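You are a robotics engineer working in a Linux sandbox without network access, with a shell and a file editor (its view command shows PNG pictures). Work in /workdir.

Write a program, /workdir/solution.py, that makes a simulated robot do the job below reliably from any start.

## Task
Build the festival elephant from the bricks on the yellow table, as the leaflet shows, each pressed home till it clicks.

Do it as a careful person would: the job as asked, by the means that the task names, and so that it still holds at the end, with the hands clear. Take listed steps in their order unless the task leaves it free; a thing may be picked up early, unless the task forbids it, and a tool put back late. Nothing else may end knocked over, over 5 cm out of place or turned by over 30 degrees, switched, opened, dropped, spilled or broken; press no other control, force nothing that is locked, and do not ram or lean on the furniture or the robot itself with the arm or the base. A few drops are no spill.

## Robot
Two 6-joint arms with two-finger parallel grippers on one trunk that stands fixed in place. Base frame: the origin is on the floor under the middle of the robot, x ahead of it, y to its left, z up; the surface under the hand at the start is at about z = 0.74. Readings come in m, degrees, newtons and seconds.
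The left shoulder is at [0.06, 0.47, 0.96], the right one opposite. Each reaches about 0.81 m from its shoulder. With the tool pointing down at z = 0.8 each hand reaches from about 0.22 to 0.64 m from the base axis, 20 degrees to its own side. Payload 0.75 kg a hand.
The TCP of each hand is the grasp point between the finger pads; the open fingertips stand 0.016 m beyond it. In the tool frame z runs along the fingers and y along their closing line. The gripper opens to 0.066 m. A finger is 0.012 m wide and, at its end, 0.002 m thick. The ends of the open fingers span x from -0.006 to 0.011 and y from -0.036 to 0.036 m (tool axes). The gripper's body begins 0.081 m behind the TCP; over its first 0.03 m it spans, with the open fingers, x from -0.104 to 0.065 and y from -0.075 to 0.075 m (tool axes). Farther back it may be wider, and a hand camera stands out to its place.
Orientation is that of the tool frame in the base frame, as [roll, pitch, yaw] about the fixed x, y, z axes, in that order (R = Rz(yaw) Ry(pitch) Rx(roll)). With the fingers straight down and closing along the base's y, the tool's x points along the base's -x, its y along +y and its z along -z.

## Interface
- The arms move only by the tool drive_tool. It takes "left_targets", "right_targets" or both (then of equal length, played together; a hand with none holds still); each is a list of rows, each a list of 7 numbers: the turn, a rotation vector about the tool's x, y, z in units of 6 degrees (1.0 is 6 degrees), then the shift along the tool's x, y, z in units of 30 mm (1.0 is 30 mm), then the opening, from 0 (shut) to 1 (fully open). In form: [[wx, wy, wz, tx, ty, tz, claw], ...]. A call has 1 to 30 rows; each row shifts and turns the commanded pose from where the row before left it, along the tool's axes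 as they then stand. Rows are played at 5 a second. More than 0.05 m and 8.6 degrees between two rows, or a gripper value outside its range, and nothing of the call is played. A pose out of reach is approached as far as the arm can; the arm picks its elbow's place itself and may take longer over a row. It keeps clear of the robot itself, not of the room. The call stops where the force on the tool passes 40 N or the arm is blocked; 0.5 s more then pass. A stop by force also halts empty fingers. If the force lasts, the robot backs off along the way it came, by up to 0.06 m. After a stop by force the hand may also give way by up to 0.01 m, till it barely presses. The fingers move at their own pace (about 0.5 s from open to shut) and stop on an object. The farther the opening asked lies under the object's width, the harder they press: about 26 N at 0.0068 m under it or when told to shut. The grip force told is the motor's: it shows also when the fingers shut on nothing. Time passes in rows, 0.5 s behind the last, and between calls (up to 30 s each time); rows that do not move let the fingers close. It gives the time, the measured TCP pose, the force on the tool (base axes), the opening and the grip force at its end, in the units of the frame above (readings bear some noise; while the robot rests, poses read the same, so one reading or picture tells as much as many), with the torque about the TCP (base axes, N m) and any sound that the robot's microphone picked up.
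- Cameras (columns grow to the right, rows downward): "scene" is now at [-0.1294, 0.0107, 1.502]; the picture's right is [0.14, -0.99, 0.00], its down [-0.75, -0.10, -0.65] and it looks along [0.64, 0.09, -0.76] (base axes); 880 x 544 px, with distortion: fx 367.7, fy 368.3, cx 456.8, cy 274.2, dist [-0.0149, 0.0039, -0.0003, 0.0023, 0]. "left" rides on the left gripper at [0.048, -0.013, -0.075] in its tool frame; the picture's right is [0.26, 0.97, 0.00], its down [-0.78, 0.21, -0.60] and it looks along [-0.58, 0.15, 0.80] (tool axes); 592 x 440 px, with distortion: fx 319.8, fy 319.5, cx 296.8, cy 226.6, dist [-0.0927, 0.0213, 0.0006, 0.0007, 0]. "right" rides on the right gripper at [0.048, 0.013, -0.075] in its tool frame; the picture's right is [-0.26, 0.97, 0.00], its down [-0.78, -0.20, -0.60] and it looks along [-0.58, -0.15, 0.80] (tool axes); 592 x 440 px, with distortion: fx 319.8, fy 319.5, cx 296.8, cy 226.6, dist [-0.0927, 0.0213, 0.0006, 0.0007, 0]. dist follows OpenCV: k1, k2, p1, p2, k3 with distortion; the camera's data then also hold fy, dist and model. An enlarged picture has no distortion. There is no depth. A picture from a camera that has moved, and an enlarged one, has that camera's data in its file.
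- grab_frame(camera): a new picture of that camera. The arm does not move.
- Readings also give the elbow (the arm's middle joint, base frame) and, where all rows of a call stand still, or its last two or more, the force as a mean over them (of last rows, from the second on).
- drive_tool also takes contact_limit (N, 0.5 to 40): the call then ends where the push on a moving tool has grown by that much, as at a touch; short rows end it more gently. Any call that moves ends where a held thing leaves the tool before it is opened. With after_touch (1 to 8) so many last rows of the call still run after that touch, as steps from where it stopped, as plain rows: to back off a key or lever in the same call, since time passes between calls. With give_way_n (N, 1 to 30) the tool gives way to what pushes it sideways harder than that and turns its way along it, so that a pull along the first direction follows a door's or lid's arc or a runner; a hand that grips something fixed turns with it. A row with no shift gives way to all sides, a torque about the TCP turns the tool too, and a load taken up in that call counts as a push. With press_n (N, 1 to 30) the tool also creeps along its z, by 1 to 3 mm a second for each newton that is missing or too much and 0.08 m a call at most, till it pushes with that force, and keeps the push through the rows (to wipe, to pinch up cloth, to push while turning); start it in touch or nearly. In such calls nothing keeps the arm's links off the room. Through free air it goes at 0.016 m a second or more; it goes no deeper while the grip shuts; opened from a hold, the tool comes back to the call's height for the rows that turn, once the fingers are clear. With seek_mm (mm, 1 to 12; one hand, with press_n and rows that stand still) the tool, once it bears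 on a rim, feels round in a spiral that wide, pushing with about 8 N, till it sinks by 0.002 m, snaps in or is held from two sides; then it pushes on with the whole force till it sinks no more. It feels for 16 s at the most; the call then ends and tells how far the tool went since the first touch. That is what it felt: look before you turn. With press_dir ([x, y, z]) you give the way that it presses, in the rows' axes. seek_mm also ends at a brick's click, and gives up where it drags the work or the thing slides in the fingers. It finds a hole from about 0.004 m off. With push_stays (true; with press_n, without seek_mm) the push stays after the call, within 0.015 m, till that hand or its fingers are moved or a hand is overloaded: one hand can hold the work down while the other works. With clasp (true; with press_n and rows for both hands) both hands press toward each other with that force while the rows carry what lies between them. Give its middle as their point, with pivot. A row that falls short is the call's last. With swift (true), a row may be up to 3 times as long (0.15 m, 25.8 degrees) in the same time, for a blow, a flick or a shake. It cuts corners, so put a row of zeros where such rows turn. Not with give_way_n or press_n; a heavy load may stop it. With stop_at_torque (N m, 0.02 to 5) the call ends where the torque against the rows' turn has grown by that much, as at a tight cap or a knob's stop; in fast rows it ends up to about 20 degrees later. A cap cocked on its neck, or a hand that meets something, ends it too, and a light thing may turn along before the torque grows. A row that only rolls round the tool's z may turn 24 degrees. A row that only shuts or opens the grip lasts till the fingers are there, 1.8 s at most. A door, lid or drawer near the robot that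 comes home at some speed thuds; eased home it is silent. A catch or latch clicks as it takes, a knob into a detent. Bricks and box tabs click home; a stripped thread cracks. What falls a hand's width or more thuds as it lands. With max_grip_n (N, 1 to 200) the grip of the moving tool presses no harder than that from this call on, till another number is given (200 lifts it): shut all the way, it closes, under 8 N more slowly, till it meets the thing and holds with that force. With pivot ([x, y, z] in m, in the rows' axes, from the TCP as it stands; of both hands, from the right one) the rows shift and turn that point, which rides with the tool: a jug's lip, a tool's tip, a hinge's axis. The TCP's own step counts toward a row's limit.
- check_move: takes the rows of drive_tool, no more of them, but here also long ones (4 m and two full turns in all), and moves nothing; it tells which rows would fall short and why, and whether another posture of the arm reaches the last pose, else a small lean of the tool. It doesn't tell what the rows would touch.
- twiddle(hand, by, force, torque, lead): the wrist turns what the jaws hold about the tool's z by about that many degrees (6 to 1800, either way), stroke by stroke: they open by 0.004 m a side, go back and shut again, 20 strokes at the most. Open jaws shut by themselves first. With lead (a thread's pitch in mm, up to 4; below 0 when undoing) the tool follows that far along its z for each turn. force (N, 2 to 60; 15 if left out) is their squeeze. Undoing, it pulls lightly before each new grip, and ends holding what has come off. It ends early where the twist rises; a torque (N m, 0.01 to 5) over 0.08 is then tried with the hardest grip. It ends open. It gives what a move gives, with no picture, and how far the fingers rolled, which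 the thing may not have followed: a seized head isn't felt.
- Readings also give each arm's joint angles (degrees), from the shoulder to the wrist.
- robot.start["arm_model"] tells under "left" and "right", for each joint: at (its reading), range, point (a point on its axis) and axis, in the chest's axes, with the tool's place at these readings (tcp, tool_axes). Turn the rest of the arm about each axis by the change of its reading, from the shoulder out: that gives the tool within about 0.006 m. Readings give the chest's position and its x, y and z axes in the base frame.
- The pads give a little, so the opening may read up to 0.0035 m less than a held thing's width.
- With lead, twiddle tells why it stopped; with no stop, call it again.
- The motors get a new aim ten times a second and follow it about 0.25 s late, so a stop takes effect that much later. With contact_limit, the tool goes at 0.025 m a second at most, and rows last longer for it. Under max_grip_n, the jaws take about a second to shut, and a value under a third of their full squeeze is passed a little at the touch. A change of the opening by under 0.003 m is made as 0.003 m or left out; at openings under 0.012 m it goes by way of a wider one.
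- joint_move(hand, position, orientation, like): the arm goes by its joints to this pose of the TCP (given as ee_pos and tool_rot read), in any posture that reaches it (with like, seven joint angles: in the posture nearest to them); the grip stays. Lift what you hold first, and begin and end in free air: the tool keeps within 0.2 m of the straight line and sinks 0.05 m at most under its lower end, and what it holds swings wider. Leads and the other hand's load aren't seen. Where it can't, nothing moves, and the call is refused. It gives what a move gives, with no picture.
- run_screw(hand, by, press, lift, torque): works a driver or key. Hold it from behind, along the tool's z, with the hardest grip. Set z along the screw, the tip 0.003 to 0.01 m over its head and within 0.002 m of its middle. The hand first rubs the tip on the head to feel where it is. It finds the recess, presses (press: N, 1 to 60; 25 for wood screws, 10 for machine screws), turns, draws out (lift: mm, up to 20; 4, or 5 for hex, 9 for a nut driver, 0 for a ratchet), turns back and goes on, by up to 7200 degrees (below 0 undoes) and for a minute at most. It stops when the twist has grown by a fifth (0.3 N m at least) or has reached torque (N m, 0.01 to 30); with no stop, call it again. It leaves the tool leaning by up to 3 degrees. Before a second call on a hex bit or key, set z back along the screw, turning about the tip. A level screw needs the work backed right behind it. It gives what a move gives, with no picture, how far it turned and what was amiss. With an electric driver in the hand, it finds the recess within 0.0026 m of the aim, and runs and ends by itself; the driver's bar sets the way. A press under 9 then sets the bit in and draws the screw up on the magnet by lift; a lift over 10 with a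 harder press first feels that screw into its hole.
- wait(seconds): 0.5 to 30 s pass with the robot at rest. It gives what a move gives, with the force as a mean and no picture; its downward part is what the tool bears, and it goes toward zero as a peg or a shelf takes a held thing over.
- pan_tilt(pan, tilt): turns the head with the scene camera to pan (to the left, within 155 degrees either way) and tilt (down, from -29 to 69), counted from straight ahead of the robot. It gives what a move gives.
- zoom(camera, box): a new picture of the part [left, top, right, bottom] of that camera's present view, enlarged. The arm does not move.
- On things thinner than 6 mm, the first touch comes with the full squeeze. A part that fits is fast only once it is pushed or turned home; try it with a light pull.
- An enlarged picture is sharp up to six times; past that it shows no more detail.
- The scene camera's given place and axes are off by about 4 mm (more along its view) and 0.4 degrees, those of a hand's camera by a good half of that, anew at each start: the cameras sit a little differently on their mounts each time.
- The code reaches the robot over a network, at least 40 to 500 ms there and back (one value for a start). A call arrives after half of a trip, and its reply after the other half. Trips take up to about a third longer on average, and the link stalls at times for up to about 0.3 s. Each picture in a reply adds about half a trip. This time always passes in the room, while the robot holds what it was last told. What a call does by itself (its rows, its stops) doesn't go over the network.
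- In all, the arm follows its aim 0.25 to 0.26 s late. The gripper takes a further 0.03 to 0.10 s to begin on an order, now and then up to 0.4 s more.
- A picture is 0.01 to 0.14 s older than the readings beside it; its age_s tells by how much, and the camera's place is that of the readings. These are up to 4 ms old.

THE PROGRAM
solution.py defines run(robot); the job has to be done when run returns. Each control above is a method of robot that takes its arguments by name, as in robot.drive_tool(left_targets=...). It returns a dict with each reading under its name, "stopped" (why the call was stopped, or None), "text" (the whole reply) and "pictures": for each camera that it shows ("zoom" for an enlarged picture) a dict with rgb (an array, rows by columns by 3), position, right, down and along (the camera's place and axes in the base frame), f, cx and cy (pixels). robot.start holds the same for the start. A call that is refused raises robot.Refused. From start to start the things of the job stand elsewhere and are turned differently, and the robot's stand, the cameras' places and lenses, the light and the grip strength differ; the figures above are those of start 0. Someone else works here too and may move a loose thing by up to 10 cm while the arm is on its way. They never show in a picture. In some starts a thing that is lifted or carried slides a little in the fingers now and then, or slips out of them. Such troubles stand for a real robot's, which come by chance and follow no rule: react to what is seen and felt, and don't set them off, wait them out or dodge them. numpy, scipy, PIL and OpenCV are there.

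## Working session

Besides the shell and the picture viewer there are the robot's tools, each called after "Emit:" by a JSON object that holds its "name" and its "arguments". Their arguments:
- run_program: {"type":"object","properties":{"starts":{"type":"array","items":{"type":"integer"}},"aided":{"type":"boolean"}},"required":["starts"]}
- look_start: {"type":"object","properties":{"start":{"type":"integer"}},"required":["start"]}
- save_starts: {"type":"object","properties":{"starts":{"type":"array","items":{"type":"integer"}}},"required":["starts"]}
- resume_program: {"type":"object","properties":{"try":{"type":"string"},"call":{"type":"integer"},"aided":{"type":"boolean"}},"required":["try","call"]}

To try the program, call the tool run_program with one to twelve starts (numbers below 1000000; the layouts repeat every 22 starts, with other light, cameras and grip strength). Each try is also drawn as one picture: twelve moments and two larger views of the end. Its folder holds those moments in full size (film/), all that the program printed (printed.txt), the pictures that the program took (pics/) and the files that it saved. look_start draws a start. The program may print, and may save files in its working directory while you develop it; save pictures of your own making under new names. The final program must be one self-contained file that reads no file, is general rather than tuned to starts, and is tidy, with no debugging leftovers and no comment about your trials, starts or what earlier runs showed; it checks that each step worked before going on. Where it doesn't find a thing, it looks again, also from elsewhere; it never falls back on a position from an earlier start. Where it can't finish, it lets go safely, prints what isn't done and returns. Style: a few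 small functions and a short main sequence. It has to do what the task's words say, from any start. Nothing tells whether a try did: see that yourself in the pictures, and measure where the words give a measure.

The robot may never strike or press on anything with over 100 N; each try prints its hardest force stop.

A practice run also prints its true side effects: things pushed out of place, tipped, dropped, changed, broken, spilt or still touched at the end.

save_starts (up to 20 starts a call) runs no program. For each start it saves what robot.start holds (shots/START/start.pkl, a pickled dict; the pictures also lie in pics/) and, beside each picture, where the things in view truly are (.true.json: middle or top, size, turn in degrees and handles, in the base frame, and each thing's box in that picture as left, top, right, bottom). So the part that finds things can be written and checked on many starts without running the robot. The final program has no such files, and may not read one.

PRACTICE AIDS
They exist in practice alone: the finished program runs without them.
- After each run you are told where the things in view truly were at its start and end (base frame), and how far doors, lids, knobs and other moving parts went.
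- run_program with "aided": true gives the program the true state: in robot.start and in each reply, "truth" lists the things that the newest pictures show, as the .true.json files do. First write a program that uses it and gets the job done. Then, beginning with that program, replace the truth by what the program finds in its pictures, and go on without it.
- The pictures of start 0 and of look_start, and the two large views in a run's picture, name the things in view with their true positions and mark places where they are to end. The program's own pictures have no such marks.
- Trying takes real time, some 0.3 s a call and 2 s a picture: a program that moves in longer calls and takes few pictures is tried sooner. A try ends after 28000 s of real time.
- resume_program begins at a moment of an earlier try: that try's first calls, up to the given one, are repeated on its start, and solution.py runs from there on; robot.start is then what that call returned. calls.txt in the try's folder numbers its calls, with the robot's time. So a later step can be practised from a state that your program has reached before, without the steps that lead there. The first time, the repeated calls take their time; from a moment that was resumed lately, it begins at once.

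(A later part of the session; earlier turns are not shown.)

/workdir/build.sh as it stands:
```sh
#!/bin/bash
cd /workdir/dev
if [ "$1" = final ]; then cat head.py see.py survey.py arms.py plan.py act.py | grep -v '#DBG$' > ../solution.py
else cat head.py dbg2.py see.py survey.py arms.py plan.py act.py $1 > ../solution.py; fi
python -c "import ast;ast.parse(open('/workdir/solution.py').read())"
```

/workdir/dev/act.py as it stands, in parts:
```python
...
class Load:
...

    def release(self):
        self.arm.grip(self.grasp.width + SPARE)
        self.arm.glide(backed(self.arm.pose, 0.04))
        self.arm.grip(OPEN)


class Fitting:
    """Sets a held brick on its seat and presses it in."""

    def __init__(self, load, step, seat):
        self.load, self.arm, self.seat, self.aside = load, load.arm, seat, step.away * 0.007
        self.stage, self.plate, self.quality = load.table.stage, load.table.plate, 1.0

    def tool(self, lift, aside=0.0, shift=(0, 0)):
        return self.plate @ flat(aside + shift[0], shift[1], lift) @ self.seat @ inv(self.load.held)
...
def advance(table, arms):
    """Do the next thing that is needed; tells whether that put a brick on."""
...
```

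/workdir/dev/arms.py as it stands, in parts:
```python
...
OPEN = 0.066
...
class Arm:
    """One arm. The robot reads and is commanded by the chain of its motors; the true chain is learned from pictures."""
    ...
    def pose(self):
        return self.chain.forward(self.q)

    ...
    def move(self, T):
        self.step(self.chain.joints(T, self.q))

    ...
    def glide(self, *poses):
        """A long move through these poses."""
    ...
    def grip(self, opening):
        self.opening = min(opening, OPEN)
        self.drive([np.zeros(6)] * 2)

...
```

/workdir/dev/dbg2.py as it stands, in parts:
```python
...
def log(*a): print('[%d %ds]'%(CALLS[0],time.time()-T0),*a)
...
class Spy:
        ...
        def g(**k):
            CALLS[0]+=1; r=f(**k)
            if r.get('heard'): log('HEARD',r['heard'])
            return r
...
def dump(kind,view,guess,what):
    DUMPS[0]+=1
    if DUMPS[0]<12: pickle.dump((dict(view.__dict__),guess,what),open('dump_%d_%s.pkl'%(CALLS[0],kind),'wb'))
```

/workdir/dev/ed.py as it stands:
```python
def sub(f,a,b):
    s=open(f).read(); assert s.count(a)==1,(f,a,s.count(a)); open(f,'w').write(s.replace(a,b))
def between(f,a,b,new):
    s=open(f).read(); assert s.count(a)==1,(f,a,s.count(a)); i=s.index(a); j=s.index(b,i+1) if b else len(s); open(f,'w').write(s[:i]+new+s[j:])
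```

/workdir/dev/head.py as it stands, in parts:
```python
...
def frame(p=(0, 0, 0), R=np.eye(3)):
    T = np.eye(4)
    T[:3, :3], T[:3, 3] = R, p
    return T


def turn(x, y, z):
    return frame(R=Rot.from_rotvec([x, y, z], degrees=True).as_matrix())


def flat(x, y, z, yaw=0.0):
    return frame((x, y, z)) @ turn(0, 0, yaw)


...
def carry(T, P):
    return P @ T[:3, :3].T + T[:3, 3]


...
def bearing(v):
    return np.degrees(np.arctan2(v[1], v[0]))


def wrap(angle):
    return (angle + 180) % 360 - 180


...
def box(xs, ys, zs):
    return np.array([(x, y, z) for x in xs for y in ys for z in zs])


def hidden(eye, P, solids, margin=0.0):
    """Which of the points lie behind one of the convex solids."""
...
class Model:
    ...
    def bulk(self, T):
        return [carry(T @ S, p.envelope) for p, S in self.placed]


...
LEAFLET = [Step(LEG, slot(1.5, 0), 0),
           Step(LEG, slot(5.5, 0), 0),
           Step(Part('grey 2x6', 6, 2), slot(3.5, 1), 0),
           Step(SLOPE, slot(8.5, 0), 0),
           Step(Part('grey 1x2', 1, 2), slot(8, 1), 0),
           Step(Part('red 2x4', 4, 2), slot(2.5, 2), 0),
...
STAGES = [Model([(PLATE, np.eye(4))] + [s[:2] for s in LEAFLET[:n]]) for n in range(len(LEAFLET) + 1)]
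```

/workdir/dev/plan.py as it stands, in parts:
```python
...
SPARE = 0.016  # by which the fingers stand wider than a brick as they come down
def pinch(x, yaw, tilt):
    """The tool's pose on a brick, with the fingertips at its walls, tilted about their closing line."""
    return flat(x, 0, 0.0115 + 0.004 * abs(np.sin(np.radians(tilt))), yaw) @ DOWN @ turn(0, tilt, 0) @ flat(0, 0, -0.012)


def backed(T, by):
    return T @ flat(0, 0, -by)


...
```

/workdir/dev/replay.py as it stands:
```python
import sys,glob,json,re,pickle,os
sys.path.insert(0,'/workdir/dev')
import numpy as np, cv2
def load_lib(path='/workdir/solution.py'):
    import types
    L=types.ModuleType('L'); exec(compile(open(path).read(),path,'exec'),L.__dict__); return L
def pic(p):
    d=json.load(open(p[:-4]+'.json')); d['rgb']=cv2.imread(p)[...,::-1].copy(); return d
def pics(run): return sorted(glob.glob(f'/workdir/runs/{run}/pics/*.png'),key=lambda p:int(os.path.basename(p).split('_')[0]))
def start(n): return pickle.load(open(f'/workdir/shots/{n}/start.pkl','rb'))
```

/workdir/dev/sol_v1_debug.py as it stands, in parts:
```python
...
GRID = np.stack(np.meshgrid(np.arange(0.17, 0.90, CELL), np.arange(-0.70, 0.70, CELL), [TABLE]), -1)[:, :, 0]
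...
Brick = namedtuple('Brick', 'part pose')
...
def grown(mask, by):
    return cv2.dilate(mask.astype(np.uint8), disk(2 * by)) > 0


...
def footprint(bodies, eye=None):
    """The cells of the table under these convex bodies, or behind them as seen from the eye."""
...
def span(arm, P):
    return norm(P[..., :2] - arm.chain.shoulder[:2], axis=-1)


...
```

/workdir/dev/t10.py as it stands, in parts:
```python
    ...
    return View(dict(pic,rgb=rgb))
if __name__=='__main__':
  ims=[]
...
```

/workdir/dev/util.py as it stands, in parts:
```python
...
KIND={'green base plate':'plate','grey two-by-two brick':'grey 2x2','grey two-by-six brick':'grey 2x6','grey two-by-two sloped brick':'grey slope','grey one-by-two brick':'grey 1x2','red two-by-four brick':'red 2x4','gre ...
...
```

```bash
cd /workdir/dev; python - <<'EOF'
from ed import *
between('act.py','    def release(self):','class Fitting','''    def release(self):
        arm, width = self.arm, self.grasp.width
        arm.grip(width + SPARE)
        if arm.width < width + SPARE / 2:  # the fingertips stand against studs beside the brick
            log('JAM', arm.width)  #DBG
            arm.grip(width + 0.0015)
            arm.move(backed(arm.pose, 0.012))
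            arm.grip(width + SPARE)
        arm.glide(backed(arm.pose, 0.04))
        arm.grip(OPEN)


''')
sub('plan.py','0.0115 + 0.004 *','0.0127 + 0.004 *')
EOF
cd ..; ./build.sh; cd dev; cat t15.py | head -50; python -c "
import json;d=json.load(open('/workdir/shots/3/pics/000_scene.true.json'));print(d if isinstance(d,dict) else d[:2])" | cut -c1-700
```

```text
# dry-run of the planner on saved surveys
import sys,pickle,time
exec(open('solution.py').read())
class R: pass
for n in map(int,sys.argv[1:]):
    r=R(); r.start=pickle.load(open(f'shots/{n}/start.pkl','rb')); arms=[Arm(r,h) for h in ('left','right')]
    table=Survey(mosaic(pickle.load(open(f'runs/015_start{n}/survey.pkl','rb'))['tiles']),0)
    t=time.time(); w=plate_ways(table,arms); arm,shift,lane=w[0]; t1=time.time(); h=plate_touch(table,arm,shift); t2=time.time()
    print(n,arm.hand,table.plate[:2,3],shift[:2],[b.part.name for b in in_the_way(table,lane)],None if h is None else round(np.degrees(np.arccos(-h[2,2]))),'%.1f %.1f'%(t1-t,t2-t1))
    for b in table.bricks:
        t=time.time()
        if grasps(table,b,[arm],[0]): continue
        w=relay_way(table,b,arms,lambda P: np.where(abs(span(arm, P) - 0.41) < 0.135, 0, np.inf))
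        if w: print('   ',b.part.name,b.pose[:2,3],w[0].arm.hand,'tilt',round(np.degrees(np.arcsin(w[0].hold[2,0]))),'x',w[0].hold[0,3].round(3),'cost %.1f'%w[0].cost,w[1][:2,3],'%.1fs'%(time.time()-t))
        else:
            k=rake_way(table,b,arms); print('   ',b.part.name,b.pose[:2,3],'NO RELAY; grasps',len(grasps(table,b,arms,TILTS)),'rake',k and (k[0].hand,k[3]))
{'time_s': 0.0, 'things': [{'name': 'green base plate', 'centre': [0.302, 0.004, 0.745], 'size': [0.16, 0.096, 0.011], 'yaw': -70.0, 'tilt': 0, 'foot_top_z': [0.74, 0.751], 'box': [382, 309, 458, 370]}, {'name': 'grey two-by-two brick', 'centre': [0.426, -0.138, 0.752], 'size': [0.032, 0.032, 0.023], 'yaw': 115.0, 'tilt': 0, 'foot_top_z': [0.74, 0.763], 'box': [459, 280, 475, 297]}, {'name': 'grey two-by-two brick', 'centre': [0.564, -0.106, 0.752], 'size': [0.032, 0.032, 0.023], 'yaw': 23.0, 'tilt': 0, 'foot_top_z': [0.74, 0.763], 'box': [441, 245, 455, 261]}, {'name': 'grey two-by-six brick', 'centre': [0.582, 0.099, 0.752], 'size': [0.096, 0.032, 0.023], 'yaw': 60.0, 'tilt': 0, 'foot_top_
```

```bash
cd /workdir/dev; cat > sim.py <<'EOF'
"""Planner-only simulation on true layouts (N) or reshuffled ones (N:seed)."""
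from replay import *
from util import KIND
import time
L=load_lib(); np.set_printoptions(precision=3,suppress=True,linewidth=200)
PARTS={s.part.name:s.part for s in L.LEAFLET}
EYE=np.array([-0.13,0,1.5])
def layout(n):
    th={}
    for f in glob.glob(f'/workdir/shots/{n}/pics/*.true.json'):
        for t in json.load(open(f))['things']: th[(t['name'],tuple(t['centre']))]=t
    bricks=[];leaf=None
    for t in th.values():
        T=L.flat(*t['centre'][:2],L.TABLE,t['yaw'])
        if 'plate' in t['name']: plate=T
        elif 'leaflet' in t['name']: leaf=t
        elif t['name'] in KIND:
            p=PARTS[KIND[t['name']]]
            bricks.append(L.Brick(p,T))
    return plate,bricks,leaf
class Eye: eye=EYE
class Fake(L.Survey):
    def __init__(s,W):
        s.view=Eye; s.built=W.built; s.stage=L.STAGES[W.built]; s.doubt=0; s.plate=W.plate; s.bricks=list(W.bricks); s.unknown=[]; s.fallen=[]
        s.shown=W.shown; s.large=W.large
        s.bare=s.shown&~s.large&~L.footprint([P for b in s.bricks for P in b.part.model.bulk(b.pose)]+s.stage.bulk(s.plate),EYE)
class World:
    def __init__(W,spec):
        n,*seed=map(int,spec.split(':')); W.plate,W.bricks,leaf=layout(n); W.built=0; W.rng=np.random.default_rng(seed or [0]); W.n=n
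        W.shown=~L.hidden(EYE,L.GRID,[L.PLATFORM])&(L.GRID[...,0]<0.86)
        W.large=(abs(L.GRID[...,1])>0.66)|~W.shown
        c=np.array(leaf['centre']); F=L.flat(*c[:2],L.TABLE,leaf['yaw']+90 if abs(L.wrap(leaf['yaw']+90))<90 else leaf['yaw']-90); W.leaf=F
        foot=L.carry(F,L.box((-0.035,0.1),(-0.19,0.19),(0,0.26))); W.large|=L.footprint([foot],EYE)
        if seed:
            spots=[b.pose for b in W.bricks]; out=[]
            for s in sorted(L.LEAFLET,key=lambda s:W.rng.random()):
                for _ in range(3000):
                    p=spots[W.rng.integers(len(spots))][:3,3]+np.r_[W.rng.normal(0,0.03,2),0]; T=L.flat(*p,W.rng.uniform(0,360))
                    if min(np.hypot(p[0]-.06,abs(p[1])-.47),9)>0.715 or p[0]<0.215: continue
                    m=L.grown(L.footprint(s.part.model.bulk(T)),0.016)
                    if not (m&(L.footprint([P for b in out for P in b.part.model.bulk(b.pose)]+L.STAGES[0].bulk(W.plate))|L.grown(L.footprint([foot]),0.01))).any() and L.carry(T,s.part.corners)[:,0].min()>0.19: break
                out.append(L.Brick(s.part,T))
            W.bricks=out
def simulate(spec):
    W=World(spec); acts=[]
    R=type('R',(),{'start':start(W.n)})(); arms=[L.Arm(R,h) for h in ('left','right')]
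    def drop(b): W.bricks=[x for x in W.bricks if x is not b]
    class Load:
        def __init__(s,table,b,g): s.b=b; s.g=g
        def lay(s,place): drop(s.b); W.bricks.append(L.Brick(s.b.part,place@L.flat(*W.rng.normal(0,.002,2),0,W.rng.normal(0,1)))); acts.append('r'+s.g.arm.hand[0]+'%d'%round(np.degrees(np.arccos(min(1,-s.g.hold[2,2])))))
    def slide(table,arm,model,pose,hold,opening,shift,depth):
        new=L.frame(shift*0.88)@pose@L.turn(0,0,W.rng.normal(0,5))
        if model.main is L.PLATE: W.plate=new; acts.append('PLATE%d'%(100*L.norm(shift)))
        else:
            b=[b for b in W.bricks if b.pose is pose][0]; drop(b); W.bricks.append(L.Brick(b.part,L.frame(-shift*0.02/L.norm(shift))@new)); acts.append('RAKE')
    def put_on(table,step,b,g,seat): drop(b); acts.append('P%d'%W.built)
    L.Load,L.slide,L.put_on,L.log=Load,slide,put_on,lambda *a:0
    fails=0;t0=time.time()
    if len(W.bricks)<11: return print(spec,'only',len(W.bricks))
    while W.built<11 and fails<3 and len(acts)<60:
        t=Fake(W); t.doubt=fails
        try:
            if L.advance(t,arms): W.built+=1; fails=0
        except L.Setback as e: fails+=1; why=str(e); acts.append('!')
    print(spec,'OK' if W.built==11 else 'FAIL',len(acts),'%ds'%(time.time()-t0),' '.join(acts) if W.built<11 or len(acts)>27 or '-v' in sys.argv else ' '.join(a for a in acts if a[0] not in 'r' and not a[1:].isdigit()))
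    if W.built<11:
        print('    ',why if fails else 'loop','plate',W.plate[:2,3],[(b.pose[:2,3],round(L.bearing(b.pose[:,0])),round(min(L.span(a,b.pose[:3,3]) for a in arms),3)) for b in W.bricks if b.part is L.LEAFLET[W.built].part],'leaf x',W.leaf[0,3])
        pickle.dump((W.plate,[(b.part.name,b.pose) for b in W.bricks],W.built),open(f'/tmp/fail_{spec}.pkl','wb'))
    sys.stdout.flush()
if __name__=='__main__':
    for spec in sys.argv[1:]:
        if spec[0]!='-': simulate(spec)
EOF
python - <<'EOF'
from sim import *
for n in range(20):
    p,b,l=layout(n); print(n,len(b),l and (l['centre'],l['size'],l['yaw']), 'far',sorted([round(float(np.hypot(x.pose[0,3]-.06,abs(x.pose[1,3])-.47)),2) for x in b])[-3:],'minx',min(x.pose[0,3] for x in b),'maxx',max(x.pose[0,3] for x in b))
EOF
python - <<'EOF'
import json,glob
for f in glob.glob('/workdir/shots/1/pics/*scene.true.json'):
    for t in json.load(open(f))['things']: print(t['name'],t['size'],t['yaw'])
EOF
```

```text
0 11 None far [0.63, 0.64, 0.68] minx 0.292 maxx 0.628
1 11 None far [0.59, 0.61, 0.63] minx 0.329 maxx 0.638
2 11 None far [0.6, 0.63, 0.64] minx 0.347 maxx 0.624
3 11 None far [0.64, 0.67, 0.7] minx 0.287 maxx 0.66
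4 11 None far [0.6, 0.66, 0.71] minx 0.212 maxx 0.643
5 11 None far [0.62, 0.62, 0.68] minx 0.299 maxx 0.64
6 11 None far [0.62, 0.65, 0.7] minx 0.256 maxx 0.675
7 11 None far [0.59, 0.68, 0.71] minx 0.323 maxx 0.659
8 11 None far [0.57, 0.59, 0.69] minx 0.288 maxx 0.622
9 11 None far [0.56, 0.63, 0.68] minx 0.305 maxx 0.688
10 11 None far [0.7, 0.71, 0.71] minx 0.341 maxx 0.718
11 11 None far [0.59, 0.67, 0.69] minx 0.219 maxx 0.637
12 11 None far [0.58, 0.61, 0.62] minx 0.306 maxx 0.627
13 11 None far [0.64, 0.68, 0.71] minx 0.357 maxx 0.7
14 11 None far [0.65, 0.68, 0.68] minx 0.343 maxx 0.641
15 11 None far [0.62, 0.66, 0.71] minx 0.231 maxx 0.675
16 11 None far [0.62, 0.63, 0.69] minx 0.301 maxx 0.683
17 11 None far [0.6, 0.61, 0.67] minx 0.345 maxx 0.592
18 11 None far [0.7, 0.72, 0.72] minx 0.3 maxx 0.745
19 11 None far [0.58, 0.63, 0.71] minx 0.323 maxx 0.664
green base plate [0.16, 0.096, 0.011] -92.0
grey two-by-two brick [0.032, 0.032, 0.023] -126.0
grey two-by-two brick [0.032, 0.032, 0.023] -75.0
grey two-by-six brick [0.096, 0.032, 0.023] -104.0
grey two-by-two sloped brick [0.032, 0.032, 0.023] -134.0
grey one-by-two brick [0.032, 0.016, 0.023] -79.0
red two-by-four brick [0.064, 0.032, 0.023] -23.0
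grey two-by-four brick [0.064, 0.032, 0.023] 98.0
pink two-by-four brick [0.064, 0.032, 0.023] -51.0
grey two-by-two sloped brick [0.032, 0.032, 0.023] -98.0
blue two-by-two brick [0.032, 0.032, 0.023] 91.0
orange round brick [0.032, 0.032, 0.023] 70.0
```

```bash
cd /workdir; ls; ls dev; wc -l dev/*.py; cat build.sh; cat dev/head.py
```

```text
build.sh
dev
mk.sh
mont.py
pics
res.py
runs
shots
solution.py
start0
summ.py
_extra.py
act.py
arm.py
arm2.py
arms.py
base0.py
dbg.py
dbg2.py
e1.py
e10.py
e11.py
e2.py
e3.py
e3lib.py
e4.py
e5.py
e6.py
e7.py
e8.py
e9.py
ed.py
err17.pkl
head.py
keep.pkl
kin.py
plan.py
plot.py
r1.py
r2.py
replay.py
see.py
sim.py
sol_v1_debug.py
survey.py
t1.py
t10.py
t11.py
t12.py
t13.py
t14.py
t15.py
t2.py
t20.py
t21.py
t22.py
t23.py
t3.py
t4.py
t5.py
t6.py
t7.py
t8.py
t9.py
util.py
vis.py
vis0.py
vis1.py
    14 dev/_extra.py
   342 dev/act.py
    70 dev/arm.py
   144 dev/arm2.py
   213 dev/arms.py
    37 dev/base0.py
    10 dev/dbg.py
    20 dev/dbg2.py
    28 dev/e1.py
    15 dev/e10.py
    27 dev/e11.py
    24 dev/e2.py
    41 dev/e3.py
    19 dev/e3lib.py
    20 dev/e4.py
    28 dev/e5.py
    15 dev/e6.py
    11 dev/e7.py
    23 dev/e8.py
    12 dev/e9.py
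     4 dev/ed.py
   169 dev/head.py
    22 dev/kin.py
   128 dev/plan.py
    14 dev/plot.py
    12 dev/r1.py
     3 dev/r2.py
    10 dev/replay.py
   215 dev/see.py
    72 dev/sim.py
  1149 dev/sol_v1_debug.py
   170 dev/survey.py
    25 dev/t1.py
    23 dev/t10.py
    21 dev/t11.py
    18 dev/t12.py
    14 dev/t13.py
    18 dev/t14.py
    16 dev/t15.py
    17 dev/t2.py
    40 dev/t20.py
     8 dev/t21.py
    12 dev/t22.py
    33 dev/t23.py
    30 dev/t3.py
     6 dev/t4.py
     8 dev/t5.py
    22 dev/t6.py
    20 dev/t7.py
    19 dev/t8.py
    14 dev/t9.py
    28 dev/util.py
   259 dev/vis.py
    46 dev/vis0.py
   213 dev/vis1.py
  3991 total
#!/bin/bash
cd /workdir/dev
if [ "$1" = final ]; then cat head.py see.py survey.py arms.py plan.py act.py | grep -v '#DBG$' > ../solution.py
else cat head.py dbg2.py see.py survey.py arms.py plan.py act.py $1 > ../solution.py; fi
python -c "import ast;ast.parse(open('/workdir/solution.py').read())"
"""Builds the festival elephant from the loose bricks on the table."""
from collections import namedtuple
from contextlib import suppress
from itertools import product

import cv2
import numpy as np
from numpy.linalg import inv, norm
from scipy.spatial import ConvexHull
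from scipy.spatial.transform import Rotation as Rot

TABLE = 0.74
PITCH, HIGH, PLATE_H, LIP, GAP = 0.016, 0.0192, 0.0064, 0.0068, 0.0002
STUD, R_OUT, R_IN = 0.0043, 0.00465, 0.0029


# ---------------------------------------------------------------- poses

def frame(p=(0, 0, 0), R=np.eye(3)):
    T = np.eye(4)
    T[:3, :3], T[:3, 3] = R, p
    return T


def turn(x, y, z):
    return frame(R=Rot.from_rotvec([x, y, z], degrees=True).as_matrix())


def flat(x, y, z, yaw=0.0):
    return frame((x, y, z)) @ turn(0, 0, yaw)


def raised(T, dz):
    return frame((0, 0, dz)) @ T


def carry(T, P):
    return P @ T[:3, :3].T + T[:3, 3]


def twist(T):
    return np.r_[Rot.from_matrix(T[:3, :3]).as_rotvec(), T[:3, 3]]


def untwist(v):
    return frame(v[3:], Rot.from_rotvec(v[:3]).as_matrix())


def gap(A, B):
    """The turn and the shift from A to B, along the base's axes."""
    return np.r_[Rot.from_matrix(B[:3, :3] @ A[:3, :3].T).as_rotvec(), (B - A)[:3, 3]]


def apart(A, B):
    v = twist(inv(A) @ B)
    return norm(v[3:]), np.degrees(norm(v[:3]))


def bearing(v):
    return np.degrees(np.arctan2(v[1], v[0]))


def wrap(angle):
    return (angle + 180) % 360 - 180


def hull(points):
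    return np.unique(ConvexHull(points).equations.round(6), axis=0)


def box(xs, ys, zs):
    return np.array([(x, y, z) for x in xs for y in ys for z in zs])


def hidden(eye, P, solids, margin=0.0):
    """Which of the points lie behind one of the convex solids."""
    out = np.zeros(P.shape[:-1], bool)
    for H in solids:
        start = H[:, :3] @ eye + H[:, 3] - margin
        rate = (P - eye) @ H[:, :3].T
        t = -start / np.where(abs(rate) < 1e-12, 1e-12, rate)
        out |= np.where(rate < 0, t, 0).max(-1) < np.minimum(np.where(rate >= 0, t, 1).min(-1), 1)
    return out


# ---------------------------------------------------------------- bricks and leaflet

def circle(c, r, n):
    a = (np.arange(n) + 0.5) * 2 * np.pi / n
    d = np.c_[np.cos(a), np.sin(a), 0 * a]
    return np.c_[c + r * d, -d[:, 1], d[:, 0], 0 * a]


def segment(a, b):
    n = max(2, int(norm(b - a) / 0.0016))
    t = np.linspace(0, 1, n + 2)[1:-1, None]
    return np.c_[a + t * (b - a), np.tile((b - a) / norm(b - a), (n, 1))]


class Part:
    """A brick: its studs, its corners and points with tangents along its edges. The origin is under its middle."""

    def __init__(self, name, nx, ny, form='box', high=HIGH):
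        self.name, self.colour, self.form, self.high = name, name.split()[0], form, high
        a, b = self.half = np.array([nx, ny]) * PITCH / 2 - GAP
        self.period = 360 if form == 'slope' else 90 if nx == ny else 180
        self.studs = np.array([[(i - (nx - 1) / 2) * PITCH, (j - (ny - 1) / 2) * PITCH, high + STUD]
                               for i in range(1 if form == 'slope' else nx) for j in range(ny)])
        if form == 'round':
            self.lines = np.vstack([circle((0, 0, z), a, 56) for z in (0, high)])
            self.corners = self.lines[::4, :3]
        else:
            side = [(-a, 0), (a, 0)] + ([(a, LIP), (0, high)] if form == 'slope' else [(a, high)]) + [(-a, high)]
            u, v = (np.array([[x, y, z] for x, z in side]) for y in (-b, b))
            pairs = [*zip(u, v), *zip(u, np.roll(u, 1, 0)), *zip(v, np.roll(v, 1, 0))]
            self.lines = np.vstack([segment(*p) for p in pairs])
            self.corners = np.vstack([u, v])
        self.rings = np.vstack([circle(s, r, 12) for s in self.studs for r in (R_IN, R_OUT)])
        points = np.vstack([self.corners] + [s + box((-0.004, 0.004), (-0.004, 0.004), (0,)) for s in self.studs])
        self.envelope = points[ConvexHull(points).vertices]
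        self.model = Model([(self, np.eye(4))])


class Model:
    """Parts that are joined, as the cameras see them."""

    def __init__(self, placed):
        self.placed, self.main = placed, placed[0][0]
        edges = [np.c_[carry(T, E[:, :3]), E[:, 3:] @ T[:3, :3].T] for p, T in placed for E in (p.lines, p.rings)]
        self.ring = np.concatenate([np.full(len(E), i % 2 == 1) for i, E in enumerate(edges)])
        self.owner = np.concatenate([np.full(len(E), i // 2) for i, E in enumerate(edges)])
        self.points, self.tangents = np.hsplit(np.vstack(edges), 2)
        self.solids = [hull(carry(T, p.corners)) for p, T in placed]
        self.studs = np.vstack([carry(T, p.studs) for p, T in placed])

    def seen(self, eye):
        P = self.points
        ok = ~hidden(eye, P, self.solids, -0.0002)
        for z in np.unique(self.studs[:, 2].round(5)):
            S = self.studs[abs(self.studs[:, 2] - z) < 1e-4, :2]
            for level in (z - 0.0003, z - STUD / 2):
                i = np.flatnonzero(ok & (P[:, 2] < level) & (eye[2] > level))
                Q = P[i, :2] + (eye - P[i])[:, :2] * ((level - P[i, 2]) / (eye[2] - P[i, 2]))[:, None]
                ok[i] = (((Q[:, None] - S) ** 2).sum(-1) > (R_OUT + 0.0003) ** 2).all(1)
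        return ok

    def bulk(self, T):
        return [carry(T @ S, p.envelope) for p, S in self.placed]


def slot(column, level, yaw=0):
    return flat((column - 4.5) * PITCH, 0, PLATE_H + level * HIGH, yaw)


PLATE = Part('green plate', 10, 6, high=PLATE_H)
LEG, SLOPE = Part('grey 2x2', 2, 2), Part('grey slope', 2, 2, 'slope')
Step = namedtuple('Step', 'part slot away')  # away: the free side along the plate, where a neighbour abuts
LEAFLET = [Step(LEG, slot(1.5, 0), 0),
           Step(LEG, slot(5.5, 0), 0),
           Step(Part('grey 2x6', 6, 2), slot(3.5, 1), 0),
           Step(SLOPE, slot(8.5, 0), 0),
           Step(Part('grey 1x2', 1, 2), slot(8, 1), 0),
           Step(Part('red 2x4', 4, 2), slot(2.5, 2), 0),
           Step(Part('grey 2x4', 4, 2), slot(6.5, 2), 1),
           Step(Part('pink 2x4', 4, 2), slot(5.5, 3, 90), 0),
           Step(SLOPE, slot(7.5, 3), 1),
           Step(Part('blue 2x2', 2, 2), slot(2.5, 3), 0),
           Step(Part('orange round', 2, 2, 'round'), slot(2.5, 4), 0)]
STAGES = [Model([(PLATE, np.eye(4))] + [s[:2] for s in LEAFLET[:n]]) for n in range(len(LEAFLET) + 1)]
```

```bash
cd /workdir; cat dev/see.py
```

```text
# ---------------------------------------------------------------- fitting models to pictures

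TINTS = {'table': (0.08, -0.45), 'grey': (0.0, 0.0), 'pink': (0.45, 0.2), 'red': (1.15, -0.05),
         'orange': (0.65, -0.9), 'blue': (-0.55, 0.6), 'green': (-0.8, -0.5)}
TINT = {name: i for i, name in enumerate(TINTS)}
# How far a fit may stray from its guess: three turns (radians) and three shifts (m).
ON_TABLE = np.array([0.01, 0.01, 1, 0.1, 0.1, 0.003])
LOOSE = np.array([0.07, 0.07, 1, 0.1, 0.1, 0.01])
NEAR = np.array([0.05, 0.05, 0.05, 0.004, 0.004, 0.004])
Fit = namedtuple('Fit', 'quality pose')


def camera(pic):
    return frame(pic['position'], Rot.from_matrix(np.c_[pic['right'], pic['down'], pic['along']]).as_matrix())


def chroma(log):
    return log[..., [0, 2]] - log[..., 1:2]


def tints(log):
    return ((chroma(log)[..., None, :] - np.array(list(TINTS.values()), np.float32)) ** 2).sum(-1).argmin(-1)


class View:
    """A picture with its camera, white-balanced on the table. Blockers are solids that hide parts of it."""

    def __init__(self, pic, blockers=(), correction=np.eye(4)):
        self.rgb, self.blockers = pic['rgb'], list(blockers)
        self.f, self.c = np.array([pic['f'], pic.get('fy', pic['f'])]), np.array([pic['cx'], pic['cy']])
        self.dist = np.array(pic.get('dist', np.zeros(5)), float)
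        self.eye, self.inverse = (correction @ camera(pic))[:3, 3], inv(correction @ camera(pic))
        self.log = cv2.GaussianBlur(np.log(self.rgb.astype(np.float32) + 25), (0, 0), 0.8)
        few = self.log[::8, ::8]
        table = few[tints(few) == TINT['table']]
        if len(table) > 200:
            self.log[..., [0, 2]] -= np.median(chroma(table), 0) - TINTS['table']

    def project(self, P):
        Q = carry(self.inverse, P)
        z = np.maximum(Q[..., 2], 1e-3)
        x, y = np.clip(Q[..., 0] / z, -2, 2), np.clip(Q[..., 1] / z, -2, 2)
        k1, k2, p1, p2, _ = self.dist
        r = x * x + y * y
        k = 1 + k1 * r + k2 * r * r
        return np.stack([x * k + 2 * p1 * x * y + p2 * (r + 2 * x * x),
                         y * k + p1 * (r + 2 * y * y) + 2 * p2 * x * y], -1) * self.f + self.c

    def inside(self, uv, margin=3):
        return ((uv > margin) & (uv < np.array(self.rgb.shape[1::-1]) - 1 - margin)).all(-1)

    def shows(self, P, margin=3):
        return self.inside(self.project(P), margin) & ~hidden(self.eye, P, self.blockers)

    def sample(self, uv):
        uv = uv.astype(np.float32)
        return cv2.remap(self.log, uv[..., 0], uv[..., 1], cv2.INTER_LINEAR, borderMode=cv2.BORDER_REPLICATE)


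def visible(view, model, T):
    return np.flatnonzero(model.seen(carry(inv(T), view.eye)) & view.shows(carry(T, model.points)))


def outline(view, model, T, i):
    P = carry(T, model.points[i])
    uv = view.project(P)
    t = view.project(P + model.tangents[i] @ T[:3, :3].T * 1e-4) - uv
    t /= norm(t, axis=1, keepdims=True) + 1e-12
    return P, uv, t, np.c_[-t[:, 1], t[:, 0]]


def support(view, uv, t, n):
    """From -1 to 1: whether the picture has an edge along t at these points."""
    across, along = (((view.sample(uv + d) - view.sample(uv - d)) ** 2).sum(-1) for d in (n, t))
    return (across - along) / (across + along + 0.004)


def quality(view, model, T, only=None):
    """From 0 to 1: how well the picture bears out the visible edges and stud rims (of one part only, if given)."""
    i = visible(view, model, T)
    i = i if only is None else i[model.owner[i] == only]
    if len(i) < 12:
        return 0.0
    _, uv, t, n = outline(view, model, T, i)
    s = support(view, uv[None], t, n)[0]
    return np.mean([s[k].sum() / (k.sum() + 5) for k in (model.ring[i], ~model.ring[i])])


def solve(view, T, P, n, off, weight, prior, sigma):
    """One robust Gauss-Newton step: the model's points P are to move by off pixels along n."""
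    uv = view.project(carry(T, P))
    J = np.stack([((view.project(carry(T @ untwist(d), P)) - uv) * n).sum(1) / 1e-5 for d in np.eye(6) * 1e-5], 1)
    pull = -twist(inv(prior) @ T) / sigma ** 2
    w = weight
    for _ in range(4):
        step = np.linalg.solve(J.T * w @ J + np.diag(sigma ** -2.0), J.T * w @ off + pull)
        r = abs(off - J @ step)
        w = weight / (1 + (r / max(0.35, 1.5 * np.median(r))) ** 2) ** 2
    return T @ untwist(step)


def refine(view, model, T, prior, sigma, reaches=(0.002, 0.0015, 0.001, 0.0007, 0.0007)):
    """Pull the model's edges onto the picture's."""
    ticks = np.linspace(-1, 1, 17)
    for k, reach in enumerate(reaches):
        if k % 2 == 0:
            i = visible(view, model, T)
        if len(i) < 12:
            break
        P, uv, _, n = outline(view, model, T, i)
        span = np.maximum(np.where(model.ring[i], 0.0007, reach) * view.f[0] / norm(P - view.eye, axis=1), 1.2)
        at = uv[:, None] + (ticks * span[:, None])[..., None] * n[:, None]
        g = norm(view.sample(at + 0.7 * n[:, None]) - view.sample(at - 0.7 * n[:, None]), axis=-1)
        peak = (g[:, 1:-1] >= g[:, :-2]) & (g[:, 1:-1] > g[:, 2:])
        j = (np.minimum(g[:, 1:-1], 0.3) * peak * (1 - 0.5 * ticks[1:-1] ** 2)).argmax(1) + 1
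        r = np.arange(len(i))
        a, b, c = g[r, j - 1], g[r, j], g[r, j + 1]
        off = (ticks[j] + np.clip(0.5 * (a - c) / (a - 2 * b + c - 1e-9), -1, 1) / 8) * span
        T = solve(view, T, model.points[i], n, off, 0.5 * peak[r, j - 1] * b * b / (b * b + 0.06 ** 2), prior, sigma)
    return Fit(quality(view, model, T), T)


def plane_grid(half, res):
    ticks = np.arange(-round(half / res), round(half / res) + 1) * res
    return np.stack(np.meshgrid(ticks, ticks, [0.0]), -1)[:, :, 0]


def stud_map(view, G, colour, res):
    """How much each point of the grid G looks like the top of a stud of this colour; zero off the peaks."""
    uv = view.project(G)
    log = view.sample(uv)
    grey = cv2.GaussianBlur(log.mean(2), (0, 0), 0.6)
    gx, gy = cv2.Sobel(grey, cv2.CV_32F, 1, 0) / 8, cv2.Sobel(grey, cv2.CV_32F, 0, 1) / 8
    scale = (view.inside(uv) / (np.hypot(gx, gy) + 0.015)).astype(np.float32)
    K = plane_grid(0.006, res)
    r = norm(K, axis=-1) + 1e-9
    inner, outer = (np.exp(-((r - x) / 0.0005) ** 2) for x in (R_IN, R_OUT))
    w = (0.65 * inner / inner.sum() - 0.35 * outer / outer.sum()) / r
    S = cv2.filter2D(gx * scale, -1, w * K[..., 0]) + cv2.filter2D(gy * scale, -1, w * K[..., 1])
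    S = np.maximum(S, -0.7 * S)
    S *= (S == cv2.dilate(S, np.ones((15, 15)))) & (S > 0.42)
    allowed = [TINT[colour], TINT['grey']] + [TINT['table']] * (colour == 'grey')
    S[S > 0] *= np.isin(tints(cv2.blur(log, (15, 15))[S > 0]), allowed)
    return S


def stud_matches(S, shown, part, span, yaws, res):
    """Shifts and turns that lay the part's studs on peaks of S and none beside them, the best first."""
    wide = (0.0015 + 0.015 * norm(part.half)) / res
    D = cv2.GaussianBlur(S, (0, 0), wide)[::2, ::2] * 2 * np.pi * wide ** 2
    studs = part.studs[:, :2]
    beside = np.vstack([studs + d for d in PITCH * np.array([(1, 0), (-1, 0), (0, 1), (0, -1)])])
    beside = np.unique(beside[norm(beside[:, None] - studs, axis=2).min(1) > 0.001].round(4), axis=0)
    n, c, found = int(span / res / 2), len(D) // 2, []
    for yaw in yaws:
        total = 0
        for image, points in (((D - 0.15) * shown, studs), (-D, beside)):
            for dx, dy in np.rint(points @ turn(0, 0, yaw)[:2, :2].T / res / 2).astype(int):
                total = total + image[c + dy - n:c + dy + n + 1, c + dx - n:c + dx + n + 1]
        best = (total == cv2.dilate(total, np.ones((9, 9)))) & (total > max(0.3, 0.6 * total.max()))
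        found += [(total[a, b], (b - n) * 2 * res, (a - n) * 2 * res, yaw) for a, b in np.argwhere(best)]
    used = []
    for _, x, y, yaw in sorted(found, reverse=True):
        if not any(np.hypot(x - a, y - b) < 0.007 and abs(wrap(yaw - c)) < 30 for a, b, c in used):
            used.append((x, y, yaw))
            yield x, y, yaw


def search(view, model, guess, span, yaws, sigma, tries=4, res=0.0005):
    """The best fit near the guess: match the studs over shifts and turns, then refine on the edges."""
    part = model.main
    G = carry(guess @ flat(0, 0, part.studs[0, 2]), plane_grid(span + norm(part.half) + PITCH, res))
    S = stud_map(view, G, part.colour, res)
    peaks, fits = view.project(G[S > 0]), [Fit(0.0, guess)]
    for _, (x, y, yaw) in zip(range(tries), stud_matches(S, view.shows(G[::2, ::2], 10), part, span, yaws, res)):
        T, prior = guess @ flat(x, y, 0, yaw), guess @ turn(0, 0, yaw)
        for gate in (0.004, 0.003, 0.002):
            uv = view.project(carry(T, part.studs))
            d = norm(uv[:, None] - peaks, axis=2)
            k = np.flatnonzero(d.min(1) < gate * view.f[0] / norm(T[:3, 3] - view.eye))
            if len(k):
                T = solve(view, T, np.repeat(part.studs[k], 2, 0), np.tile(np.eye(2), (len(k), 1)),
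                          (peaks[d.argmin(1)] - uv)[k].ravel(), np.ones(2 * len(k)), prior, sigma)
        fits.append(refine(view, model, T, prior, sigma))
    return max(fits, key=lambda fit: fit.quality)


def track(view, model, guess, reach, sigma, tries=2, res=0.0006):
    """The best fit near a close guess: shift all its visible edges over the picture, then refine."""
    i = visible(view, model, guess)
    fits = [Fit(quality(view, model, guess), guess), refine(view, model, guess, guess, sigma)]
    if len(i) > 12:
        P, _, t, n = outline(view, model, guess, i[::len(i) // 300 + 1])
        shifts = plane_grid(reach, res)
        score = support(view, view.project(P + shifts.reshape(-1, 1, 3) @ guess[:3, :3].T), t, n).mean(1)
        score = cv2.GaussianBlur(score.reshape(shifts.shape[:2]), (0, 0), 1)
        peaks = score == cv2.dilate(score, np.ones((5, 5)))
        for shift in shifts[peaks][np.argsort(-score[peaks])][:tries]:
            fits.append(refine(view, model, guess @ frame(shift), guess, sigma))
    return max(fits, key=lambda fit: fit.quality)


def locate(view, model, guess, reach):
    """The best fit within reach of the guess, where a near one counts for more. While it is poor, slants are tried."""
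    fits = []
    for slant in ((0, 0), (1.5, 0), (-1.5, 0), (0, 1.5), (0, -1.5), (6, 0), (-6, 0), (0, 6), (0, -6)):
        fits.append(track(view, model, guess @ turn(*slant, 0), 0.008, LOOSE))
        if norm(slant) != 1.5:
            fits.append(search(view, model, guess @ turn(*slant, 0), reach, range(-12, 13, 2), LOOSE, 4))
        best = max(fits, key=lambda fit: fit.quality - 0.06 * (norm((fit.pose - guess)[:2, 3]) > 0.009))
        if best.quality > 0.74:
            break
    return track(view, model, best.pose, 0.003, LOOSE)
```

```bash
cd /workdir; cat dev/survey.py
```

```text
# ---------------------------------------------------------------- surveying the table

CELL, CORNER = 0.002, np.array([0.17, -0.70])
GRID = np.stack(np.meshgrid(np.arange(0.17, 0.90, CELL), np.arange(-0.70, 0.70, CELL), [TABLE]), -1)[:, :, 0]
PLATFORM = hull(box((-0.3, 0.187), (-0.8, 0.8), (0.775, 0.832)))
RANDOM = np.random.default_rng(0)
Brick = namedtuple('Brick', 'part pose')


def disk(diameter):
    return cv2.getStructuringElement(cv2.MORPH_ELLIPSE, (int(diameter / CELL) | 1,) * 2)


def opened(mask, diameter):
    return cv2.morphologyEx(mask.astype(np.uint8), cv2.MORPH_OPEN, disk(diameter)) > 0


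def grown(mask, by):
    return cv2.dilate(mask.astype(np.uint8), disk(2 * by)) > 0


def blobs(mask, least):
    """The mask's connected regions of at least this area, the largest first."""
    n, labels, stats, _ = cv2.connectedComponentsWithStats(mask.astype(np.uint8))
    area = stats[1:, 4] * CELL ** 2
    return [labels == i + 1 for i in np.argsort(-area) if area[i] >= least]


def footprint(bodies, eye=None):
    """The cells of the table under these convex bodies, or behind them as seen from the eye."""
    mask = np.zeros(GRID.shape[:2], np.uint8)
    for P in bodies:
        if eye is not None:
            P = eye + (P - eye) * (eye[2] - TABLE) / np.maximum(eye[2] - P[:, 2:], 0.01)
        cv2.fillConvexPoly(mask, cv2.convexHull(np.rint((P[:, :2] - CORNER) / CELL).astype(np.int32)), 1)
    return mask > 0


def mosaic(tiles, res=0.0006):
    """Enlarged pictures from one place, joined to one picture that looks straight down."""
    eye = np.array(tiles[0]['position'])
    far, left = GRID[-1, -1, :2]
    pic = dict(position=eye, right=[0, -1, 0], down=[-1, 0, 0], along=[0, 0, -1], f=(eye[2] - TABLE) / res,
               cx=(left - eye[1]) / res, cy=(far - eye[0]) / res)
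    size = int((left - CORNER[1]) / res), int((far - CORNER[0]) / res)

    def matrix(p):
        return np.array([[p['f'], 0, p['cx']], [0, p['f'], p['cy']], [0, 0, 1]]) @ [p['right'], p['down'], p['along']]

    rgb = np.zeros(size[::-1] + (3,), np.uint8)
    for tile in tiles:
        H = matrix(pic) @ inv(matrix(tile))
        core = np.pad(np.ones(np.array(tile['rgb'].shape[:2]) - 6, np.uint8), 3)
        cv2.copyTo(cv2.warpPerspective(tile['rgb'], H, size, flags=cv2.INTER_CUBIC),
                   cv2.warpPerspective(core, H, size, flags=cv2.INTER_NEAREST), rgb)
    return View(dict(pic, rgb=rgb), [PLATFORM])


def overview(robot):
    whole = View(robot.grab_frame(camera='scene')['pictures']['scene'])
    size = np.array(whole.rgb.shape[1::-1])
    uv = whole.project(GRID[::len(GRID) - 1, ::GRID.shape[1] - 1].reshape(-1, 3))
    low, high = np.maximum(uv.min(0), 0), np.minimum(uv.max(0), size)
    count = np.array([4, 2])
    tile = size * min(1, ((high - low) / count / size).max() * 1.06)
    xs, ys = (np.linspace(low[i], high[i] - tile[i], count[i]) for i in (0, 1))
    return mosaic([robot.zoom(camera='scene', box=[int(v) for v in (x, y, x + tile[0], y + tile[1])])['pictures']['zoom']
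                   for y in ys for x in xs])


def level(T):
    return flat(*T[:2, 3], TABLE, bearing(T[:, 0]))


def prism(cells, high, lean=0.0):
    P = cv2.convexHull(cells[:, :2].astype(np.float32))[:, 0]
    return hull(np.vstack([np.c_[P + (z * lean, 0), np.full(len(P), TABLE + z)] for z in (0, high)]))


class Survey:
    """What one view shows on the table: the plate with its bricks, the loose bricks and what else stands there."""

    def __init__(self, view, built, sigma=ON_TABLE):
        self.view, self.built, self.sigma, self.stage, self.doubt = view, built, sigma, STAGES[built], 0
        log = cv2.GaussianBlur(view.sample(view.project(GRID)), (3, 3), 0.6)
        self.tint, self.shown = tints(log), view.shows(GRID) & (GRID[..., 0] < 0.86)
        hue = chroma(np.log(np.maximum(np.exp(log) - 23, 1)))
        yellow = self.shown & (self.tint == TINT['table'])
        hue -= np.median(hue[yellow], 0) if yellow.any() else 0
        self.bare = opened(self.shown & (abs(hue - (0, -0.1)) < (0.15, 0.2)).all(-1), 0.006)
        self.tint[yellow] = TINT['grey']
        self.plate = self.find_plate()
        work = [] if self.plate is None else self.stage.bulk(self.plate)
        rest = ~self.bare & ~grown(footprint(work, view.eye), 0.003)
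        self.large = rest & grown(opened(rest | (GRID[..., 0] > 0.86), 0.08), 0.014)
        things = self.shown & ~self.bare & ~self.large & (self.tint != TINT['green'])
        self.bricks, self.unknown = self.find_bricks(things & ~grown(footprint(work[1:], view.eye), 0.003))

    def find_plate(self):
        fits = [Fit(0.45, None)]
        for blob in blobs(grown(opened(self.tint == TINT['green'], 0.006), 0.02), 0.006)[:3]:
            (x, y), _, angle = cv2.minAreaRect(GRID[blob][:, :2].astype(np.float32))
            yaws = [a + b for a in range(-16, 17, 2) for b in range(0, 360 if self.built else 180, 90)]
            fits.append(search(self.view, self.stage, flat(x, y, TABLE, angle), 0.035, yaws, self.sigma, 6))
            if fits[-1].quality > 0.7:
                break
        best = max(fits, key=lambda fit: fit.quality)
        self.plate_quality = best.quality  #DBG
        return None if best.pose is None else level(best.pose)

    def explain(self, blob):
        """The upright brick that accounts best for the blob, with the cells that it covers."""
        cells = GRID[blob]
        middle = (cells.min(0) + cells.max(0)) / 2
        middle += (self.view.eye - middle) * 0.012 / (self.view.eye[2] - TABLE)
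        span = np.clip(np.ptp(cells, axis=0).max() / 2 - 0.005, 0.02, 0.1)
        share = np.bincount(self.tint[blob], minlength=len(TINTS)) / blob.sum()
        options = []
        for part in {step.part.name: step.part for step in LEAFLET[self.built:]}.values():
            if share[TINT[part.colour]] > 0.15 and 0.3 * 4 * part.half.prod() < blob.sum() * CELL ** 2:
                fit = search(self.view, part.model, flat(*middle[:2], TABLE), span, range(0, part.period, 5), self.sigma, 2)
                cover = footprint(part.model.bulk(fit.pose), self.view.eye) & self.shown
                filled, shared = (cover & ~self.bare).sum() / (cover.sum() + 1), (cover & blob).sum()
                if fit.quality > 0.45 and filled > 0.65 and shared > 0.4 * cover.sum():
                    options.append((fit.quality + filled + shared / blob.sum(), Brick(part, level(fit.pose)), cover))
                    DEBUG.append((part.name, round(fit.quality, 2), round(filled, 2), round(options[-1][0], 2), fit.pose[:2, 3].round(3)))  #DBG
        return max(options, key=lambda option: option[0])[1:] if options else (None, blob)

    def find_bricks(self, things):
        bricks, unknown = [], []
        while found := blobs(things := opened(things, 0.01), 0.0003):
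            brick, cover = self.explain(found[0])
            bricks += [brick] if brick else []
            unknown += [] if brick else [cover]
            things &= ~grown(cover, 0.002)
        return bricks, unknown

    def whim(self):
        """A random cost, so that after setbacks other ways are tried."""
        return RANDOM.uniform(0, 0.4 * self.doubt)

    def summit(self, margin):
        return max(P[:, 2].max() for P in self.stage.bulk(self.plate) + [np.array([[0, 0, TABLE + HIGH + STUD]])]) + margin

    def obstacles(self, but=None):
        """Convex solids for all that a hand has to keep clear of. The leaflet leans back."""
        bodies = [P for b in self.bricks if b is not but for P in b.part.model.bulk(b.pose)]
        bodies += self.stage.bulk(self.plate)[but is self:]
        standing = blobs(self.large & self.shown & (GRID[..., 0] > 0.5), 0.001)
        return Solids([PLATFORM] + [hull(P) for P in bodies] + [prism(GRID[b], 0.035) for b in self.unknown]
                      + [prism(GRID[b], 0.3, 0.18) for b in standing])

    def spacing(self, but=None, avoid=False):
        """For each cell, how far it is from anything but bare table."""
        free = self.bare.copy()
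        if but is not None:
            free |= grown(footprint(but.part.model.bulk(but.pose), self.view.eye), 0.004) & self.shown
        free &= ~footprint([P for b in self.bricks if b is not but for P in b.part.model.bulk(b.pose)]) & ~np.array(avoid)
        return cv2.distanceTransform(np.pad(free, 1).astype(np.uint8), cv2.DIST_L2, 5)[1:-1, 1:-1] * CELL


class Solids:
    def __init__(self, hulls):
        self.planes, self.first = np.vstack(hulls), np.cumsum([0] + [len(H) for H in hulls[:-1]])

    def distance(self, P):
        return np.maximum.reduceat(P @ self.planes[:, :3].T + self.planes[:, 3], self.first, axis=1).min(1)
DEBUG=[]  #DBG
```

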